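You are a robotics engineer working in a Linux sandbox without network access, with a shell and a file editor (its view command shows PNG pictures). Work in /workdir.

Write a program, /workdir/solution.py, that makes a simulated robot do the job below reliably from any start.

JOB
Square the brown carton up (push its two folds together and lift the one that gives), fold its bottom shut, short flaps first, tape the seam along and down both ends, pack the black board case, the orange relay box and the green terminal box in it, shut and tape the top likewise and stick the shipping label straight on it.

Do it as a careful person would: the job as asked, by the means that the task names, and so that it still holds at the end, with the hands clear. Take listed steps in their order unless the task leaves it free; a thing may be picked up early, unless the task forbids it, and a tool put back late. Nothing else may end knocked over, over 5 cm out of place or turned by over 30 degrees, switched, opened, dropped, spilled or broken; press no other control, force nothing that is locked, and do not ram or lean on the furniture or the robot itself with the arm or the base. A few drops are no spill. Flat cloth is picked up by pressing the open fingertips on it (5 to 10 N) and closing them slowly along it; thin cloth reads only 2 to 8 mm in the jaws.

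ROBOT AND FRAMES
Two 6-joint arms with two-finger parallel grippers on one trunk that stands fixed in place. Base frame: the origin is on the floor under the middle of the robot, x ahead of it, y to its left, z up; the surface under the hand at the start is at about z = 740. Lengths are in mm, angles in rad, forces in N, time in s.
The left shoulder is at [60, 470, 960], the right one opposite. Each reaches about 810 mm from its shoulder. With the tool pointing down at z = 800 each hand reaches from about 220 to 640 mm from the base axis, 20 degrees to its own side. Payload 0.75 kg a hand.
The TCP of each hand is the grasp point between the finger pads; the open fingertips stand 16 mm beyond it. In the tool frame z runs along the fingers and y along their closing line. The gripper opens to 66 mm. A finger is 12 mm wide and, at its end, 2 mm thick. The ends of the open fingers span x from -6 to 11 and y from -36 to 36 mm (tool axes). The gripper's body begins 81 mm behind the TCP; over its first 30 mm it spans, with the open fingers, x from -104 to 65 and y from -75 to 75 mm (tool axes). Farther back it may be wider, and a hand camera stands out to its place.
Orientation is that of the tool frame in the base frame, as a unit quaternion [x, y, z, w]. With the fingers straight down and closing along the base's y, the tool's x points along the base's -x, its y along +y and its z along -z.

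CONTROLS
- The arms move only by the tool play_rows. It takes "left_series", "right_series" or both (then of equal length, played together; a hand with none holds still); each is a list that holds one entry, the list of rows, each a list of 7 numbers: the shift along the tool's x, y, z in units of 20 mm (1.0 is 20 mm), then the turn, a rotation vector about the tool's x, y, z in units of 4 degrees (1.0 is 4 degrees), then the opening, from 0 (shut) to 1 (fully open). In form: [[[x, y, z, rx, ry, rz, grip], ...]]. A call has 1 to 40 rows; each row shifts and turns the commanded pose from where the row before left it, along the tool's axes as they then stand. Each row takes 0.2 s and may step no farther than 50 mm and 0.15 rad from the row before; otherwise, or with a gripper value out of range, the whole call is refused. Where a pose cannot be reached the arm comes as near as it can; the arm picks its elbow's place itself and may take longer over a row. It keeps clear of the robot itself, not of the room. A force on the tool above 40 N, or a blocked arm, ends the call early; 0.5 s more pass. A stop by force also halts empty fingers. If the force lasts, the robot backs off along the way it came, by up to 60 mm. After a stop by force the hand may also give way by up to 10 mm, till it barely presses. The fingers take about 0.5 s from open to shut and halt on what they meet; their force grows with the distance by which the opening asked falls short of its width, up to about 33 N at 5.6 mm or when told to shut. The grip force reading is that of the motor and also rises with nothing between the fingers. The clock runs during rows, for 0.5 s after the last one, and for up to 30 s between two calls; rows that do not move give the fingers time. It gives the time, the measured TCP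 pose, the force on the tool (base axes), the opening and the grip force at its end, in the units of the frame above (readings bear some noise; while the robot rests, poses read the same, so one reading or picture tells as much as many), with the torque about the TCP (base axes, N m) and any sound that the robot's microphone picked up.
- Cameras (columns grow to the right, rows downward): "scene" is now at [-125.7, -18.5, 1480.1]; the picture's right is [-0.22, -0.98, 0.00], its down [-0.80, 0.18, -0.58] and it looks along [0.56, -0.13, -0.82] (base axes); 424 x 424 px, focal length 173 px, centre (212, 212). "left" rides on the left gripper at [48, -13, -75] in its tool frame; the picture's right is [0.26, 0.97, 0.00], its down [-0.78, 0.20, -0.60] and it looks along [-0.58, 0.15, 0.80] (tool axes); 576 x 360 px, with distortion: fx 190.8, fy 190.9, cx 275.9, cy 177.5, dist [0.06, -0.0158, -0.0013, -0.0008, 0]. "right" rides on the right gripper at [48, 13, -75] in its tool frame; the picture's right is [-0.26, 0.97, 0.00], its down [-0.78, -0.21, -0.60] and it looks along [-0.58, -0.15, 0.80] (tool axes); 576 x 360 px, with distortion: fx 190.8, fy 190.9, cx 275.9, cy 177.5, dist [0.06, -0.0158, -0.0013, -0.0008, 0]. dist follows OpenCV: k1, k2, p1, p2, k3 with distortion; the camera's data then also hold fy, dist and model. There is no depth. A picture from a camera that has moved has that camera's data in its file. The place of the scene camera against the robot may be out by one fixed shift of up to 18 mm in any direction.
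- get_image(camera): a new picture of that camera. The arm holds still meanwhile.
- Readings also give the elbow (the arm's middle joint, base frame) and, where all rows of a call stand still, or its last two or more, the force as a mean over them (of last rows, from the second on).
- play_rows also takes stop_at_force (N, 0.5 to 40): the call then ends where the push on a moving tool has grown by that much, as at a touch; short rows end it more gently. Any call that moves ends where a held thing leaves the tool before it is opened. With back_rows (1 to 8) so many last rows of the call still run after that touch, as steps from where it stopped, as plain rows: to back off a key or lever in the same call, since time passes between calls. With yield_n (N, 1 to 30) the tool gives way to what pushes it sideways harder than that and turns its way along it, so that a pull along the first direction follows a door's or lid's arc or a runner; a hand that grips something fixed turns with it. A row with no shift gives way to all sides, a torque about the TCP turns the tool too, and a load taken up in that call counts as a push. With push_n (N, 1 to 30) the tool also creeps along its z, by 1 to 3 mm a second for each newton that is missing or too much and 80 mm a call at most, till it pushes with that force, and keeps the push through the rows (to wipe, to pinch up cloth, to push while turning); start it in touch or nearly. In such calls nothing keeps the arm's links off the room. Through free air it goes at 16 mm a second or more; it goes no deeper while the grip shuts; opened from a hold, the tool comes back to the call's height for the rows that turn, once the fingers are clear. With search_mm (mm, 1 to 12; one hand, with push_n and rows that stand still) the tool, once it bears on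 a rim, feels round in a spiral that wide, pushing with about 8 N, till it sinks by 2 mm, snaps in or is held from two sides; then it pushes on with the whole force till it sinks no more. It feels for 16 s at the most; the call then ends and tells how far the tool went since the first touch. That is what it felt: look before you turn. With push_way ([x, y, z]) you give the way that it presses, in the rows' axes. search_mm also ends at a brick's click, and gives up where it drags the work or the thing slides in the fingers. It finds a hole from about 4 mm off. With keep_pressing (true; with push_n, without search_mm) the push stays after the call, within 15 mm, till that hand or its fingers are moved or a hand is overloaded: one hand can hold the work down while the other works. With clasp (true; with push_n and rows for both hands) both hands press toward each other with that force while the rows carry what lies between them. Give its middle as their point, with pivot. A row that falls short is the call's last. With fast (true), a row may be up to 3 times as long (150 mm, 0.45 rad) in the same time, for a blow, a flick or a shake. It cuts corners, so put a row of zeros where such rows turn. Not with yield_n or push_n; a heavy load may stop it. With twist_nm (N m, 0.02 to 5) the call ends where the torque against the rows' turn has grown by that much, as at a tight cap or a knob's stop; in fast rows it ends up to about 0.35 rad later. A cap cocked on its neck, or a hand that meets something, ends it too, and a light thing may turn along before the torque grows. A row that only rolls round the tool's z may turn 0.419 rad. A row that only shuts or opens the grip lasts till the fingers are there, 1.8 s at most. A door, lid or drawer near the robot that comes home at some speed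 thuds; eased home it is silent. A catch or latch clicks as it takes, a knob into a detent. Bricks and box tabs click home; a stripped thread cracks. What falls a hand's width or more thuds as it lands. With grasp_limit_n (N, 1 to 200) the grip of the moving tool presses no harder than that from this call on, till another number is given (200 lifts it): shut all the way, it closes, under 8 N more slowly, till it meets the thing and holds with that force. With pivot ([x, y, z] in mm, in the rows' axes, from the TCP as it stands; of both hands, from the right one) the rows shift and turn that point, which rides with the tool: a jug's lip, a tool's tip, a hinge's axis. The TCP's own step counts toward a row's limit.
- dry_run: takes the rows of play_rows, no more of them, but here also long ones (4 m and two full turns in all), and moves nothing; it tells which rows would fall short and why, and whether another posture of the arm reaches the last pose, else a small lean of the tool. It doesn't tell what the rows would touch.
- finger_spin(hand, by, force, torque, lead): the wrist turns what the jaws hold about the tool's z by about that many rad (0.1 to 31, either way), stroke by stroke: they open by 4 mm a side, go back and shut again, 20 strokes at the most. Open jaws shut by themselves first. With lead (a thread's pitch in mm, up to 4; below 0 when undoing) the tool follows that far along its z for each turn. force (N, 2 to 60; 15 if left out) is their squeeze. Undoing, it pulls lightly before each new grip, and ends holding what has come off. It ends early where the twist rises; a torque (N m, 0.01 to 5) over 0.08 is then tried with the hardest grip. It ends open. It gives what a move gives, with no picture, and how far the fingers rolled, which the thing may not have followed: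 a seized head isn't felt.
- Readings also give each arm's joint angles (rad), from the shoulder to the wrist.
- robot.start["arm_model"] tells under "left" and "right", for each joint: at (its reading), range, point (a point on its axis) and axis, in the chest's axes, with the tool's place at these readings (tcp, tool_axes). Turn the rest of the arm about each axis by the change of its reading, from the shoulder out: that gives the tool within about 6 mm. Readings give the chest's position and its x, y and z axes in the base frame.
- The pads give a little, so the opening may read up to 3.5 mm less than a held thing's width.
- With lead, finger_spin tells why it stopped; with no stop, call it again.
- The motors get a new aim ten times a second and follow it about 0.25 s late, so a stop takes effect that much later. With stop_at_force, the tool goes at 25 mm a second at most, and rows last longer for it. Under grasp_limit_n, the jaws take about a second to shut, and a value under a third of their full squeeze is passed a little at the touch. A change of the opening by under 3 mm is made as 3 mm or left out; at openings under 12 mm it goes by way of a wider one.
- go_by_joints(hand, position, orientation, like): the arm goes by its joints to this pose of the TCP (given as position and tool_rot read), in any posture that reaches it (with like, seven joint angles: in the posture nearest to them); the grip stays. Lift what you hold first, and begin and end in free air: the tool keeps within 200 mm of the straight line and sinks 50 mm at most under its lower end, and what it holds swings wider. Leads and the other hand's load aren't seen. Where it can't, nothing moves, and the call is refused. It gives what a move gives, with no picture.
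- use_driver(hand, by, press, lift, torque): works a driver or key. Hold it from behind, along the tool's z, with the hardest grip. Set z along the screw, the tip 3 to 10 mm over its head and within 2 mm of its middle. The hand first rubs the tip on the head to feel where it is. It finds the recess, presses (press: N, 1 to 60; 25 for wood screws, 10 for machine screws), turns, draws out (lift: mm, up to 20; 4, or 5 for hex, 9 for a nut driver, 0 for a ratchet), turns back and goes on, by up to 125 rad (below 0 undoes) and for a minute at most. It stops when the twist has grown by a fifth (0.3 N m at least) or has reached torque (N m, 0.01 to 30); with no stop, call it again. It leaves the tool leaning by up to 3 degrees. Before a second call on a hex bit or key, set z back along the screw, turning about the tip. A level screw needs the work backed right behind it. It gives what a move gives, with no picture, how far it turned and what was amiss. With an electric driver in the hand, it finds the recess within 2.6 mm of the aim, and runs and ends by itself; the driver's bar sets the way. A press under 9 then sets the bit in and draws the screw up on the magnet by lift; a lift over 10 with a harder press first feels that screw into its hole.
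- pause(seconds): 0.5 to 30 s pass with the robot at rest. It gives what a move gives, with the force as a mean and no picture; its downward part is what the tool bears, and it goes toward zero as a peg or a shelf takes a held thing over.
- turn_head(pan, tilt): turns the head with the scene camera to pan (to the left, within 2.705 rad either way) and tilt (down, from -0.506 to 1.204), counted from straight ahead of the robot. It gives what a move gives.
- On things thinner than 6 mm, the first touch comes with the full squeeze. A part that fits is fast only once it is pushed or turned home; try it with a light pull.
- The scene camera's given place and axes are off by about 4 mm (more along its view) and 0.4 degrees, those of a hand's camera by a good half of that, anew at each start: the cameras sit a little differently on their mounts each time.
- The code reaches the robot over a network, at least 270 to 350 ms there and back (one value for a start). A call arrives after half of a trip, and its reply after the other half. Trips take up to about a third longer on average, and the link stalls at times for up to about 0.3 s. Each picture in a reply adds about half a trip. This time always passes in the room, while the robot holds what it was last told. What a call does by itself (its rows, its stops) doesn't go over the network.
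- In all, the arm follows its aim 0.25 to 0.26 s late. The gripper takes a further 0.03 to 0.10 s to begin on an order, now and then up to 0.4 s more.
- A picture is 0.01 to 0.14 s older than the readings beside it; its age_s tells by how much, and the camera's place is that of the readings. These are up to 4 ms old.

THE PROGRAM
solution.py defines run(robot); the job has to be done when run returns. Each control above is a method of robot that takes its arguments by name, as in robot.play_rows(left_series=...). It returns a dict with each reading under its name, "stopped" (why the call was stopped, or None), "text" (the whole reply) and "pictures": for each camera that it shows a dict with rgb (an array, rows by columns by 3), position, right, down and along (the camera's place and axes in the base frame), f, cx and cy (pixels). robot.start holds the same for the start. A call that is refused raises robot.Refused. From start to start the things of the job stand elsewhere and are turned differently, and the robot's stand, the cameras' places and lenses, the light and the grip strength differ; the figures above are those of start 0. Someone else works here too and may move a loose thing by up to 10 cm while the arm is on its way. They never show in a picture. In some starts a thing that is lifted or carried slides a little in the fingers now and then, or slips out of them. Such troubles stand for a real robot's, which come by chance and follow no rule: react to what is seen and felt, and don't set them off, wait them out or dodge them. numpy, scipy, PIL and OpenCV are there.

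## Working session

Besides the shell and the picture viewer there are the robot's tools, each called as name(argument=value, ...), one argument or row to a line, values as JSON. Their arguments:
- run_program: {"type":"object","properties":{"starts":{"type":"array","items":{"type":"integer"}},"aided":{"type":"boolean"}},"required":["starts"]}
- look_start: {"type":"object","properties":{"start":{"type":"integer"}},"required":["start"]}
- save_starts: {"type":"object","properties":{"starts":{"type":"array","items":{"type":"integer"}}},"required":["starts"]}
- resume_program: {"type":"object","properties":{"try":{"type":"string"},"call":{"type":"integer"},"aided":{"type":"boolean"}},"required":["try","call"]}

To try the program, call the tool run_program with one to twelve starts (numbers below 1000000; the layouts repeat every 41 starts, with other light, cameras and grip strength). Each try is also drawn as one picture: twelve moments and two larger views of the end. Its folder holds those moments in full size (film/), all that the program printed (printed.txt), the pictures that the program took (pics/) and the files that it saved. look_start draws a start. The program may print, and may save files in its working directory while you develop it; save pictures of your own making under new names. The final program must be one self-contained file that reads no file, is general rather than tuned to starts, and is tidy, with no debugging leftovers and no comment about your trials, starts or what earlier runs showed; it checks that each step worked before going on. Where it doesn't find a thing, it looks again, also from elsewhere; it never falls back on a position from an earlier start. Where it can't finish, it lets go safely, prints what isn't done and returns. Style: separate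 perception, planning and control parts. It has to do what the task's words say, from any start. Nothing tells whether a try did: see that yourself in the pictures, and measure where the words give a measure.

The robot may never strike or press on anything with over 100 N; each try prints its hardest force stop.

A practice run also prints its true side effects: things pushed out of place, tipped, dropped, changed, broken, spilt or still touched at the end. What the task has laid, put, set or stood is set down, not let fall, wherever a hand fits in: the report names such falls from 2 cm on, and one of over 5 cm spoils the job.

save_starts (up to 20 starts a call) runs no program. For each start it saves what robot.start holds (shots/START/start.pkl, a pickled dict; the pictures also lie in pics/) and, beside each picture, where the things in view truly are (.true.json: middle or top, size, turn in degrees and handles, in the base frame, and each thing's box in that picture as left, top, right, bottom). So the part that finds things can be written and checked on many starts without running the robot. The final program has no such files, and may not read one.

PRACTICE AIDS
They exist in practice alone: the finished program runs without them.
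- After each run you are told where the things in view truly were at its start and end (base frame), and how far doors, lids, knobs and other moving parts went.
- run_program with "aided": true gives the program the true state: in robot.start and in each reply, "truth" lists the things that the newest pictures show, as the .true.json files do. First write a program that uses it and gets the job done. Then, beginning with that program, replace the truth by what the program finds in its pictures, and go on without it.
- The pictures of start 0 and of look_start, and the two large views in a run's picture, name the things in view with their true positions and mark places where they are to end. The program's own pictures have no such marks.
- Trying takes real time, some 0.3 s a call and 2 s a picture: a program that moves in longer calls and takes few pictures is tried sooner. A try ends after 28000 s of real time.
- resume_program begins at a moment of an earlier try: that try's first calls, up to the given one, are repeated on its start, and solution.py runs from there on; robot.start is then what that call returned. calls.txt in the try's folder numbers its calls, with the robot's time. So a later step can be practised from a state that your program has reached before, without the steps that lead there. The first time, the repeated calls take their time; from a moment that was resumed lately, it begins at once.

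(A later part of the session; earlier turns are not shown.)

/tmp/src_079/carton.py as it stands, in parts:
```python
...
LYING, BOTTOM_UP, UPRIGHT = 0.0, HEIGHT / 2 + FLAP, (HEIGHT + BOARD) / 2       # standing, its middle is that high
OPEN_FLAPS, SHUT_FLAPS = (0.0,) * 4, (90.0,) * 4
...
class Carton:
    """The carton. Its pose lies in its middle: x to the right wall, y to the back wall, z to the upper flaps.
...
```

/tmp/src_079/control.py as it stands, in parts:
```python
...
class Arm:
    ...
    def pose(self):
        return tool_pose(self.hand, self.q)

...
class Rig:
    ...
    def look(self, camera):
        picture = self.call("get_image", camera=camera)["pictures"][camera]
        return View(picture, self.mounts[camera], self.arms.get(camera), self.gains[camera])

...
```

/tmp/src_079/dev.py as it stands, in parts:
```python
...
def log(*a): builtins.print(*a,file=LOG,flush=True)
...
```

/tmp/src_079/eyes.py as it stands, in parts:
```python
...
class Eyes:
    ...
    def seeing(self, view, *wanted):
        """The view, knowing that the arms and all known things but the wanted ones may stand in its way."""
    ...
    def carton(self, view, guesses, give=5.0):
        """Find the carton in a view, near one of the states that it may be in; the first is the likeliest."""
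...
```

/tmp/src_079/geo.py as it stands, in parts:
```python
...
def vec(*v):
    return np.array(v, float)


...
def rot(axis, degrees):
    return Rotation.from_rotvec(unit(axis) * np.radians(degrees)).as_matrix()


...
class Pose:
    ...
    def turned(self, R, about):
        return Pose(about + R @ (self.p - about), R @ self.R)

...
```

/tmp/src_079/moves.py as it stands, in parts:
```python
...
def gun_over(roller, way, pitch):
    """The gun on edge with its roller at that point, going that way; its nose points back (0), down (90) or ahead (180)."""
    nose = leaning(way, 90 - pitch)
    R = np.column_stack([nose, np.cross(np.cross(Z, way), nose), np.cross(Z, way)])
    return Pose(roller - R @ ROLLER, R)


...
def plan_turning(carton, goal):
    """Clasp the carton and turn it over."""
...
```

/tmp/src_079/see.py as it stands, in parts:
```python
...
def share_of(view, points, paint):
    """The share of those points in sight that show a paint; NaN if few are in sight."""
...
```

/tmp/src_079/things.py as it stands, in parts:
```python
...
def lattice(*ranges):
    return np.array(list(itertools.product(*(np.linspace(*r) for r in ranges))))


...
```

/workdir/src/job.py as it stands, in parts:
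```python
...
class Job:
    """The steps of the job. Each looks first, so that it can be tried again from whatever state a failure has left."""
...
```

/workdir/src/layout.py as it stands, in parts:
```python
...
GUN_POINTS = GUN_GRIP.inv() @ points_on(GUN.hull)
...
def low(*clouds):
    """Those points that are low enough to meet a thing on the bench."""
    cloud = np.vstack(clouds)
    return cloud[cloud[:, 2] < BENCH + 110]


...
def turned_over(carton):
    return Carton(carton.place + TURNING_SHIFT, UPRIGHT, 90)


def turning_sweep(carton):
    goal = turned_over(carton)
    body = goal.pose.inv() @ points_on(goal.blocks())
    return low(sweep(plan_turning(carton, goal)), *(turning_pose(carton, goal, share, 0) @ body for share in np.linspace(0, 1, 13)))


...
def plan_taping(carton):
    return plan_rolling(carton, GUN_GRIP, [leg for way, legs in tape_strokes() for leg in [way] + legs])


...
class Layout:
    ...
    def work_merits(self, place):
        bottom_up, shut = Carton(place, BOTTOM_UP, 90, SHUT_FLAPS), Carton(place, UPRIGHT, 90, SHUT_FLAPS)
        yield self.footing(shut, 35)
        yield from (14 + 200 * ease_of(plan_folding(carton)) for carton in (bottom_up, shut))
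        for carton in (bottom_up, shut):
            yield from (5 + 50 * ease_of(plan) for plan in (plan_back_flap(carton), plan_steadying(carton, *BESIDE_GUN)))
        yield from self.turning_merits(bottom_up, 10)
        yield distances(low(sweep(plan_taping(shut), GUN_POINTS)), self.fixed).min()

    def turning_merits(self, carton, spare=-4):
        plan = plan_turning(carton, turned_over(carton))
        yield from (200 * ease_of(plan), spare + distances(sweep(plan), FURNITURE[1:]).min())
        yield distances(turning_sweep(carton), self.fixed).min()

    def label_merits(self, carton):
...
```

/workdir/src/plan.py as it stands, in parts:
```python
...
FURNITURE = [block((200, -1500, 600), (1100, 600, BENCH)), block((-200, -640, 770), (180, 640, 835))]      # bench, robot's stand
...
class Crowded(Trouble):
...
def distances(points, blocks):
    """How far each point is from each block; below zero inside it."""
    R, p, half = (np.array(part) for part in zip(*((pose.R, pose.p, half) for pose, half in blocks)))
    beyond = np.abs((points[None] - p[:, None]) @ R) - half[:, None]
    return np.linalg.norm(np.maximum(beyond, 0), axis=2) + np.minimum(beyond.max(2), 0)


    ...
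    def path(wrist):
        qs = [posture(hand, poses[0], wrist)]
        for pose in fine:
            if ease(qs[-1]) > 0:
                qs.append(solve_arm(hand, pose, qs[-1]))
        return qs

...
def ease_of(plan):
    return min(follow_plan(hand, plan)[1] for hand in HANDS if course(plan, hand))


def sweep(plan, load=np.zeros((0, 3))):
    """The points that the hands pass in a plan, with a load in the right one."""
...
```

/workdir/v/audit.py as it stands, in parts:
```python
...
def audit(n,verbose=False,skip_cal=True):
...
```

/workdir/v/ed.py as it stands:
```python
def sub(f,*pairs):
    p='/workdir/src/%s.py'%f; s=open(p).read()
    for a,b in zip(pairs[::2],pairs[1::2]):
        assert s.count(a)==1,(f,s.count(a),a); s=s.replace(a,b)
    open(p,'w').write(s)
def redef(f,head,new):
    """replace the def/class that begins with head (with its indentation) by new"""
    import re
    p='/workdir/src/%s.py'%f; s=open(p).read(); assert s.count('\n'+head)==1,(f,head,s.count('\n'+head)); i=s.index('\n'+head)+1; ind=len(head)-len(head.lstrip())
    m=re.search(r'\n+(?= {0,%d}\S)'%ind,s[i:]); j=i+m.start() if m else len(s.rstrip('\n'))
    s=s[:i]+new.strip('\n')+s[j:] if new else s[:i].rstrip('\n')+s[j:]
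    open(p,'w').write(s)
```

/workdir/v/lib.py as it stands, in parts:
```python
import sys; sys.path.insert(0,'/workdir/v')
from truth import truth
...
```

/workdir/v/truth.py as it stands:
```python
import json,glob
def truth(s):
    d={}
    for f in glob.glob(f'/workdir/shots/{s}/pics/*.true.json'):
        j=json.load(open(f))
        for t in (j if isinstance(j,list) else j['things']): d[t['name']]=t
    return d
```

```bash
cd /workdir && python3 - <<'E'
import sys; sys.path.insert(0,'/workdir/v')
from ed import *
sub('layout','''        yield from self.turning_merits(bottom_up, 10)
        yield distances(low(sweep(plan_taping(shut), GUN_POINTS)), self.fixed).min()

    def turning_merits(self, carton, spare=-4):
        plan = plan_turning(carton, turned_over(carton))
        yield from (200 * ease_of(plan), spare + distances(sweep(plan), FURNITURE[1:]).min())
        yield distances(turning_sweep(carton), self.fixed).min()
''','''        yield from map(np.add, self.turning_merits(bottom_up), (0, 14, -8))
        yield distances(low(sweep(plan_taping(shut), GUN_POINTS)), self.fixed).min()

    def turning_merits(self, carton):
        plan = plan_turning(carton, turned_over(carton))
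        yield 200 * ease_of(plan)
        yield distances(sweep(plan), FURNITURE[1:]).min() - 4
        yield distances(turning_sweep(carton), self.fixed).min() + 8
''')
E
cat > /tmp/mkx.py <<'E'
import sys
k=dict(P=104,P0=98,B=0,F=12,D=6,ST='BESIDE_GUN'); k.update(x.split('=') for x in sys.argv[1:])
open('/tmp/x2.py','w').write('''
def _long(start,*stops):
    return [[(start,22,%(P0)s),(start,13,%(P0)s,(0,-3),-1),(start,10,%(P0)s,(0,-%(F)s),-2)],*([(s,10,%(P)s,(%(D)s,-%(F)s))] for s in stops)]
_ts=tape_strokes
def tape_strokes():
    t=_ts(); t[2]=(t[2][0],_long(-104,-90,-58,-27,5)); t[3]=([],_long(-9,5,34,62,86,98)); return t
_ra=roller_at
BIAS=[0]
def roller_at(carton,grip,s,z,pitch,push=(0,0),lead=0):
    tool,p=_ra(carton,grip,s,z,pitch,push,lead); way=-carton.pose.R[:,0]
    return tool.turned(rot(way,-BIAS[0]),carton.top.p+s*way+z*Z),p
BESIDE_GUN=%(ST)s
_roll=Job.roll
def roll(self,legs):
    for leg in legs:
        if self.rig.robot.n>=260: BIAS[0]=%(B)s
        _roll(self,[leg]); t=self.T().get('blue tape gun',{}); log('  rise %%.1f'%%self.rise, leg[-1][:2],t.get('tilt'),np.array(t.get('handles',[[0,0,0]])[0])-t.get('centre',0))
    if legs[-1][-1][0]==138:
        v=self.eyes.seeing(self.rig.look('scene'),Carton); log('COVER',*['%%d:%%.1f'%%(s,share_of(v,self.world.carton.top@lattice((-s,0,1),(-10,10,5),(0,0,1)),'tape')) for s in range(0,112,10)]); raise SystemExit
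Job.roll=roll
'''%k)
E
python3 /tmp/mkx.py; ./lg 79_19 258 266 2>/dev/null | cut -c1-120; ./mk 79_19 5 264 exp=/tmp/x2.py
python3 - <<'E'
import sys; sys.path.insert(0,'/workdir/v')
from lib import *
c=Carton(vec(385,-160,-65),UPRIGHT,90,SHUT_FLAPS); way=-c.pose.R[:,0]
g=gun_over(c.top.p,way,104); print('gun z',g.R[:,2],(rot(way,-3)@g.R)[:,2]*100)
E
(nohup sh -c 'for n in 27 19 3 25 13 38 15 0 1 2 4 5 6 7 8 9 10 11 12 14 16 17 18 20 21 22 23 24 26 28 29 30 31 32 33 34 35 36 37 39; do timeout 400 python3 -c "
import sys; sys.path.insert(0,\"/workdir/v\"); import audit; audit.audit($n)"; done' > /tmp/aud_all.txt 2>&1 &)
```

```text
10:53:21
== 079_start19
#258 scene
#259 left
*259 gun_grip (2 -1 -7)(-2 -4 -2) f0.55
#260 scene
*260 carton bu (381 -181 -65) a87 (90 90 90 90) err(-7 -2 0 0) a88 f0.77
#261 L(348 -134 930) e(-8 -4 -1)1 F(-1 -1 24) R(465 -321 1120) e(1 1 -7)1 F(4 -1 -12) g19.5
#262 R(464 -321 1129) e(-0 1 2)0 F(4 -0 -11) g19.5
#263 R(465 -324 1129) e(1 -2 2)1 F(3 0 1) g19.5
#264 R(464 -320 1127) e(-1 1 0)1 F(-1 1 -1) g19.5
!#265 L(348 -134 930) e(-8 -4 -1)1 F(-1 -2 24) R(467 -324 1113) e(2 -3 -2)4 F(1 -0 6) g19.5 heard: snap, rip
!#266 L(348 -135 930) e(-8 -5 -1)1 F(-6 7 24) R(464 -316 1102) e(-3 12 -4)3 F(1 1 7) g19.5 heard: rip
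resume 079_start19 call 264
10:53:22 2861 lines
gun z [-0.9 -0.4  0. ] [-90.5 -42.2  -5.2]
```

resume_program(
  try="079_start19",
  call=264,
  aided=true,
)

```text
start 19: the program crashed; ended at 646 s after 0 calls; force stops 0; side effects: sp carton back bottom is still touched; sp carton front bottom is still touched; sp gun is still touched; picture: runs/080_start19/film.png
truly, at the start (base frame, mm): black board case middle [364.0, 158.0, 753.0], turned -99.0 degrees; brown carton inside top [472.0, -198.0, 818.0], turned -94.0 degrees; orange relay box middle [331.0, -16.0, 757.0], turned -43.0 degrees; green terminal box middle [493.0, -19.0, 755.0], turned 78.0 degrees; shipping label middle [533.0, 107.0, 815.0], turned -62.0 degrees; brown carton back bottom flap middle [418.0, -345.0, 751.0], turned to 0.0 degrees (shut 90.0, open 0.0); brown carton back wall middle [504.0, -351.0, 751.0], turned to 178.0 degrees (shut 90.0, open 0.0); brown carton front bottom flap middle [427.0, -195.0, 742.0], turned to 0.0 degrees (shut 90.0, open 0.0); brown carton left bottom flap middle [434.0, -161.0, 748.0], turned to 0.0 degrees (shut 90.0, open 0.0); brown carton back top flap middle [590.0, -356.0, 751.0], turned to 0.0 degrees (shut 90.0, open 0.0); brown carton left wall middle [516.0, -166.0, 748.0], turned to 2.0 degrees (shut 90.0, open 0.0); brown carton front top flap middle [600.0, -207.0, 742.0], turned to 0.0 degrees (shut 90.0, open 0.0); brown carton left top flap middle [598.0, -171.0, 748.0], turned to 0.0 degrees (shut 90.0, open 0.0); blue tape gun middle [476.0, -628.0, 769.0], turned 13.0 degrees; label feeder middle [556.0, 120.0, 777.0], turned -62.0 degrees; carton leaflet middle [760.0, -196.0, 873.0], turned -93.0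 degrees
truly, at the end (base frame, mm): brown carton middle [317.0, -208.0, 864.0], turned -65.0 degrees; black board case middle [364.0, 158.0, 753.0], turned -99.0 degrees; brown carton inside top [387.0, -175.0, 906.0], turned -65.0 degrees; orange relay box middle [417.0, 70.0, 757.0], turned -149.0 degrees; green terminal box middle [309.0, -412.0, 755.0], turned 91.0 degrees; shipping label middle [533.0, 107.0, 815.0], turned -62.0 degrees; brown carton left bottom flap middle [355.0, -112.0, 908.0], turned to 90.0 degrees (shut 90.0, open 0.0); brown carton front bottom flap middle [352.0, -191.0, 912.0], turned to 90.3 degrees (shut 90.0, open 0.0); brown carton back bottom flap middle [424.0, -164.0, 912.0], turned to 90.3 degrees (shut 90.0, open 0.0); brown carton left wall middle [341.0, -77.0, 864.0], turned to 87.6 degrees (shut 90.0, open 0.0); blue tape gun middle [461.0, -332.0, 1066.0], turned 116.0 degrees; brown carton back wall middle [459.0, -148.0, 864.0], turned to 92.4 degrees (shut 90.0, open 0.0); brown carton left top flap middle [341.0, -77.0, 781.0], turned to 0.0 degrees (shut 90.0, open 0.0); brown carton front top flap middle [315.0, -209.0, 778.0], turned to -3.0 degrees (shut 90.0, open 0.0); label feeder middle [556.0, 120.0, 777.0], turned -62.0 degrees; carton leaflet middle [760.0, -196.0, 873.0], turned -93.0 degrees
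truly, parts that move: brown carton back bottom flap turns from 90 (shut) to 0 (open) degrees: 0 at the start, -2.5 to 90.3 on the way, 90.3 at the end; brown carton back wall turns from 90 (shut) to 0 (open) degrees: 178 at the start, 45 to 178 on the way, 92.4 at the end; brown carton front bottom flap turns from 90 (shut) to 0 (open) degrees: 0 at the start, -0.2 to 90.3 on the way, 90.3 at the end; brown carton left bottom flap turns from 90 (shut) to 0 (open) degrees: 0 at the start, 0 to 98.9 on the way, 90 at the end; brown carton back top flap turns from 90 (shut) to 0 (open) degrees: 0 at the start, -2.2 to 3.1 on the way, 3.1 at the end; brown carton left wall turns from 90 (shut) to 0 (open) degrees: 2 at the start, 2 to 135 on the way, 87.6 at the end; brown carton front top flap turns from 90 (shut) to 0 (open) degrees: 0 at the start, -3 to 3 on the way, -3 at the end; brown carton left top flap turns from 90 (shut) to 0 (open) degrees: 0 at the start, 0 to 0 on the way, 0 at the end
Traceback (most recent call last):
  File "solution.py", line 2860, in run
    def run(robot): dev_run(robot,'079_start19',5,264,stop=None)
                    ~~~~~~~^^^^^^^^^^^^^^^^^^^^^^^^^^^^^^^^^^^^^
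  File "solution.py", line 2834, in dev_run
    try: globals().get('experiment',Job.run)(job)
         ~~~~~~~~~~~~~~~~~~~~~~~~~~~~~~~~~~~^^^^^
  File "solution.py", line 2151, in run
    self.persist(step, "right", "left")
    ~~~~~~~~~~~~^^^^^^^^^^^^^^^^^^^^^^^
  File "solution.py", line 2160, in persist
    return action()
  File "solution.py", line 2828, in w
    try: f()
         ~^^
  File "solution.py", line 2511, in tape
    self.lay_strips()
    ~~~~~~~~~~~~~~~^^
  File "solution.py", line 2522, in lay_strips
    self.persist(self.take_gun, "right", tries=3)
    ~~~~~~~~~~~~^^^^^^^^^^^^^^^^^^^^^^^^^^^^^^^^^
  File "solution.py", line 2160, in persist
    return action()
  File "solution.py", line 2353, in take_gun
    self.slide_gun(self.layout.choose_gun_rest(self.find_thing(GUN), self.layout.taken))
                   ~~~~~~~~~~~~~~~~~~~~~~~~~~~^^^^^^^^^^^^^^^^^^^^^^^^^^^^^^^^^^^^^^^^^
  File "solution.py", line 1699, in choose_gun_rest
    carton, others = Carton(self.work, BOTTOM_UP, 90, SHUT_FLAPS), self.beside(GUN)
                                                                   ~~~~~~~~~~~^^^^^
  File "solution.py", line 1606, in beside
    return [(pose, half + self.caution) for pose, half in self.world.blocks(*things) + self.fixed]
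                          ^^^^^^^^^^^^
AttributeError: 'Layout' object has no attribute 'caution'
```

```bash
cd /workdir && cat > v/xl <<'E'
#!/bin/bash
d=$(ls -d /workdir/runs/* | tail -1); echo $d $(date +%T); awk '/^!?#'${1:-265}' /,0' $d/log.txt | grep -v "^#[0-9]* L([^R]*$" | sed -E 's/L\([^)]*\) e\([^)]*\)[0-9]+ F\([^)]*\) //' | cut -c1-150
E
chmod +x v/xl; v/xl; cat /tmp/aud_all.txt | sed -E 's/ [bog]:L\(3[2-6][05] -[35][05] (155|-25)\)//g; s/G\([^)]*\)(s|[0-9]+)/G\1/g; s/ (Gs )?G12//g; s/ Gs \|/ |/' | cut -c1-260
```

```text
/workdir/runs/080_start19 11:08:06
27 (584 -263 -95) 1320s cpu15 flat(405 -210 -64) work(395 -190 -59) pack(395 -255 -110) Dr o:R(460 50 -150) Dlr g:L(380 70 -120) b:L(365 -20 155) Gs T35/43 | stick on/label left=-4
19 (524 -215 -94) 1321s cpu13 flat(405 -190 -68) work(385 -180 -65) Dlr o:L(420 50 120) g:R(580 -10 30) b:L(335 -20 155) g:R(335 -35 -25) Gs T35/38 | square up/q3 left=1 stick on/label left=-4
3 (346 -207 -80) 1283s cpu23 flat(360 -210 -68) work(345 -190 -71) Dlr g:L(540 150 180) Gs T35/21 | stick on/stand left=-3 stick on/label left=-4
25 (474 -302 -66) 1369s cpu22 flat(405 -190 -68) work(395 -170 -65) pack(405 -255 -110) Dr Gs g:R(620 -190 -150) o:L(400 90 0) Nb:r(485 21 70) b:R(365 -20 -25) Gs C(435 -230 -44) T43/12 | stick on/label left=-4 stick on/q3 left=-1
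13 (464 -186 -88) 1329s cpu12 flat(405 -190 -68) work(395 -170 -65) pack(395 -255 -110) Dlr g:R(480 30 90) o:L(500 110 -30) b:L(365 -20 155) Gs T43/14 | stick on/label left=-4
38 (530 -212 -116) 1358s cpu17 flat(405 -190 -68) work(385 -180 -65) Dlr Gs o:L(500 30 120) b:L(350 -20 155) Ng:l(594 142 92) g:L(350 -35 135) Gs C(385 -180 -58) T50/17 | stick on/label left=-4
15 (442 -185 -73) 1280s cpu14 flat(405 -150 -72) work(385 -170 -65) Dr Gs o:L(460 230 60) Gs T35/37 | stick on/label left=-4
0 (450 -180 -90) 1295s cpu14 flat(435 -190 -72) work(425 -160 -65) pack(435 -255 -110) Dlr Gs o:L(420 110 30) b:L(395 -35 135) o:L(395 -35 -25) g:L(380 -35 155) Gs T35/26 | square up/q3 left=2 tapetom/q3 left=1 stick on/label left=-4
1 (418 -218 -87) 1281s cpu15 flat(405 -190 -68) work(385 -180 -65) Dlr Gs g:L(480 10 180) o:R(600 -170 -120) Gs T0/42 | stick on/label left=-3
2 (406 -92 -72) 1297s cpu13 flat(405 -130 -72) work(385 -170 -65) Dr Gs o:L(360 150 150) b:L(350 -20 155) Ng:l(500 92 104) Gs T0/34 | stick on/label left=-3
4 (496 -122 -99) 1321s cpu15 flat(405 -190 -68) work(385 -170 -65) Dlr o:L(300 170 -90) Dlr Gs T0/47 | square up/q3 left=1 stick on/label left=-3
5 (473 -55 -125) 1321s cpu13 flat(405 -130 -72) work(385 -170 -65) Dlr Gs Dlr o:L(360 150 150) Gs T0/47 | stick on/label left=-3
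6 (437 -142 -65) 1250s cpu11 flat(405 -130 -72) work(385 -170 -65) Gs o:L(300 150 30) Gs T0/47 | stick on/label left=-3
7 (400 -83 -77) 1256s cpu12 flat(405 -130 -72) work(385 -170 -65) Dlr Gs T0/47 | stick on/label left=-3
8 (483 -268 -84) 1406s cpu17 flat(405 -190 -68) work(395 -170 -65) pack(405 -255 -110) Dr b:L(440 70 90) g:R(360 30 180) Dlr b:L(480 110 90) g:L(360 110 120) b:L(365 -20 155) Gs T43/14 | stick on/label left=-4
9 (370 -145 -67) 1343s cpu32 flat(405 -190 -68) work(385 -170 -65) Dr Gs o:L(340 130 150) Ng:l(375 30 9) g:R(300 -410 90) g:R(335 -35 -25) Gs T0/47 | stick on/label left=-3
10 (428 -145 -91) 1258s cpu10 flat(405 -170 -72) work(385 -170 -65) Dlr Gs T0/46 | stick on/label left=-3
11 (427 -75 -76) 1275s cpu11 flat(405 -170 -72) work(385 -170 -65) Dr Gs o:L(320 150 180) Gs T0/33 | stand up/ease right=2 stick on/label left=-3
12 (473 -225 -75) 1313s cpu12 flat(405 -190 -68) work(395 -170 -65) pack(395 -255 -110) Dr Gs o:L(380 110 150) g:L(420 190 -120) b:L(365 -20 155) Gs T35/30 | stick on/label left=-4
14 (378 -259 12) 1348s cpu13 flat(405 -190 -68) work(385 -180 -65) Dlr Gs o:L(460 30 180) Dlr g:R(540 -30 30) g:R(335 -35 -25) Gs T0/42 | stick on/label left=-3
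16 (324 -88 -86) 1303s cpu13 flat(405 -130 -72) work(385 -170 -65) Dlr Dr o:L(300 150 30) Gs T20/70 | stick on/label left=-3
17 (426 -135 -90) 1285s cpu12 flat(405 -130 -72) work(385 -170 -65) Dlr Gs o:L(400 110 -60) Gs T0/46 | stick on/label left=-3
18 (421 -145 -87) 1315s cpu13 flat(405 -130 -72) work(385 -170 -65) Dlr Gs g:L(420 70 120) o:L(300 150 30) Gs T0/47 | stick on/label left=-3
20 (392 -149 22) 1352s cpu13 flat(405 -130 -72) work(385 -170 -65) Dlr Gs o:L(300 150 30) Gs T0/47 | stick on/label left=-3
21 (426 -119 -79) 1281s cpu14 flat(405 -130 -72) work(385 -170 -65) Gs g:L(300 150 120) o:L(480 90 180) Gs T0/47 | stick on/label left=-3
22 (423 -130 -72) 1254s cpu11 flat(405 -130 -72) work(385 -170 -65) Gs o:L(340 170 30) Gs T20/70 | stick on/label left=-3
23 (472 -130 -94) 1283s cpu13 flat(405 -130 -72) work(385 -170 -65) Dlr o:L(300 150 30) g:R(335 -35 -25) Gs T0/47 | stick on/label left=-3
24 (484 -84 -90) 1260s cpu12 flat(405 -130 -72) work(385 -170 -65) Dlr b:L(350 -20 155) Gs T0/47 | stick on/label left=-3
26 (431 -120 -99) 1310s cpu12 flat(405 -130 -72) work(385 -170 -65) Dlr Gs o:L(480 210 180) Ng:l(430 78 140) Gs T0/46 | stick on/label left=-3
28 (374 -68 -69) 1276s cpu10 flat(405 -130 -72) work(385 -170 -65) Dr Gs o:L(300 150 30) Gs T20/70 | stick on/label left=-3
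29 (441 -152 -97) 1289s cpu11 flat(405 -130 -72) work(385 -170 -65) Dlr Gs o:L(420 70 120) Gs T0/47 | stick on/label left=-3
30 (514 -64 -93) 1291s cpu11 flat(405 -130 -72) work(385 -170 -65) Dlr Gs o:L(400 110 120) Gs T0/47 | stick on/label left=-3
31 (423 -150 -104) 1286s cpu9 flat(390 -190 -72) work(385 -170 -65) Dlr Gs o:L(340 130 150) Gs T0/47 | stick on/label left=-3
32 (412 -83 -63) 1267s cpu10 flat(405 -130 -72) work(385 -170 -65) Dlr b:L(350 -20 155) Gs T0/47 | stick on/label left=-3
33 (422 -37 -89) 1290s cpu11 flat(405 -130 -72) work(385 -170 -65) Dlr Gs o:L(300 150 30) Gs T0/47 | stick on/label left=-3
34 (344 -156 -86) 1257s cpu9 flat(405 -170 -72) work(385 -180 -65) Dlr Gs T0/42 | stick on/label left=-3
35 (362 -175 -94) 1282s cpu10 flat(405 -190 -68) work(385 -180 -65) Dlr g:L(520 130 0) Gs T20/66 | stick on/label left=-3
36 (475 -185 -90) 1287s cpu11 flat(405 -190 -68) work(385 -180 -65) Dlr o:L(300 150 90) b:L(335 -20 155) Gs T20/42 | stick on/label left=-3
37 (496 -176 -93) 1301s cpu10 flat(405 -170 -72) work(395 -170 -65) pack(395 -255 -110) Dlr Gs o:L(380 130 0) b:L(365 -20 155) Gs T0/40 | stick on/label left=-3
39 (366 -113 -76) 1275s cpu11 flat(405 -170 -72) work(385 -170 -65) Dlr Dr Gs T20/70 | stick on/label left=-3
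```

```bash
cd /workdir && cat /tmp/mkx.py && cat mk && cat v/xl && ls src && wc -l src/*
```

```text
import sys
k=dict(P=104,P0=98,B=0,F=12,D=6,ST='BESIDE_GUN'); k.update(x.split('=') for x in sys.argv[1:])
open('/tmp/x2.py','w').write('''
def _long(start,*stops):
    return [[(start,22,%(P0)s),(start,13,%(P0)s,(0,-3),-1),(start,10,%(P0)s,(0,-%(F)s),-2)],*([(s,10,%(P)s,(%(D)s,-%(F)s))] for s in stops)]
_ts=tape_strokes
def tape_strokes():
    t=_ts(); t[2]=(t[2][0],_long(-104,-90,-58,-27,5)); t[3]=([],_long(-9,5,34,62,86,98)); return t
_ra=roller_at
BIAS=[0]
def roller_at(carton,grip,s,z,pitch,push=(0,0),lead=0):
    tool,p=_ra(carton,grip,s,z,pitch,push,lead); way=-carton.pose.R[:,0]
    return tool.turned(rot(way,-BIAS[0]),carton.top.p+s*way+z*Z),p
BESIDE_GUN=%(ST)s
_roll=Job.roll
def roll(self,legs):
    for leg in legs:
        if self.rig.robot.n>=260: BIAS[0]=%(B)s
        _roll(self,[leg]); t=self.T().get('blue tape gun',{}); log('  rise %%.1f'%%self.rise, leg[-1][:2],t.get('tilt'),np.array(t.get('handles',[[0,0,0]])[0])-t.get('centre',0))
    if legs[-1][-1][0]==138:
        v=self.eyes.seeing(self.rig.look('scene'),Carton); log('COVER',*['%%d:%%.1f'%%(s,share_of(v,self.world.carton.top@lattice((-s,0,1),(-10,10,5),(0,0,1)),'tape')) for s in range(0,112,10)]); raise SystemExit
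Job.roll=roll
'''%k)
#!/usr/bin/env python3
"""mk [RUN STEP [CALL]] [stop=N] [exp=file] | mk final"""
import sys,os,subprocess,time
os.chdir('/workdir'); a=[x for x in sys.argv[1:] if '=' not in x]; k=dict(x.split('=') for x in sys.argv[1:] if '=' in x)
text='\n\n'.join(open('src/%s.py'%f).read() for f in open('src/ORDER').read().split())
if a!=['final']:
    text+='\n\n'+open('src/dev.py').read()+(open(k['exp']).read() if 'exp' in k else ''); args=''
    if a:
        g={}; exec(compile(text,'x','exec'),g); d=os.path.basename(g['run_dir'](a[0]))
        n=[r[1] for r in g['records'](d) if r[0]=='step' and r[2]==int(a[1])][-1]
        args=',%r,%s,%s'%(d,a[1],a[2] if len(a)>2 else n); print('resume',d,'call',a[2] if len(a)>2 else n)
    text+='\ndef run(robot): dev_run(robot%s,stop=%s)\n'%(args,k.get('stop'))
open('solution.py','w').write(text); compile(text,'solution.py','exec'); print(time.strftime('%T'),len(text.split('\n')),'lines')
#!/bin/bash
d=$(ls -d /workdir/runs/* | tail -1); echo $d $(date +%T); awk '/^!?#'${1:-265}' /,0' $d/log.txt | grep -v "^#[0-9]* L([^R]*$" | sed -E 's/L\([^)]*\) e\([^)]*\)[0-9]+ F\([^)]*\) //' | cut -c1-150
ORDER
body.py
carton.py
control.py
dev.py
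eyes.py
geo.py
hands.py
head.py
job.py
layout.py
moves.py
plan.py
see.py
things.py
vision.py
     1 src/ORDER
    31 src/body.py
    60 src/carton.py
   171 src/control.py
   169 src/dev.py
    90 src/eyes.py
   154 src/geo.py
    69 src/hands.py
    10 src/head.py
   545 src/job.py
   321 src/layout.py
   492 src/moves.py
   233 src/plan.py
   163 src/see.py
    66 src/things.py
   236 src/vision.py
  2811 total
```

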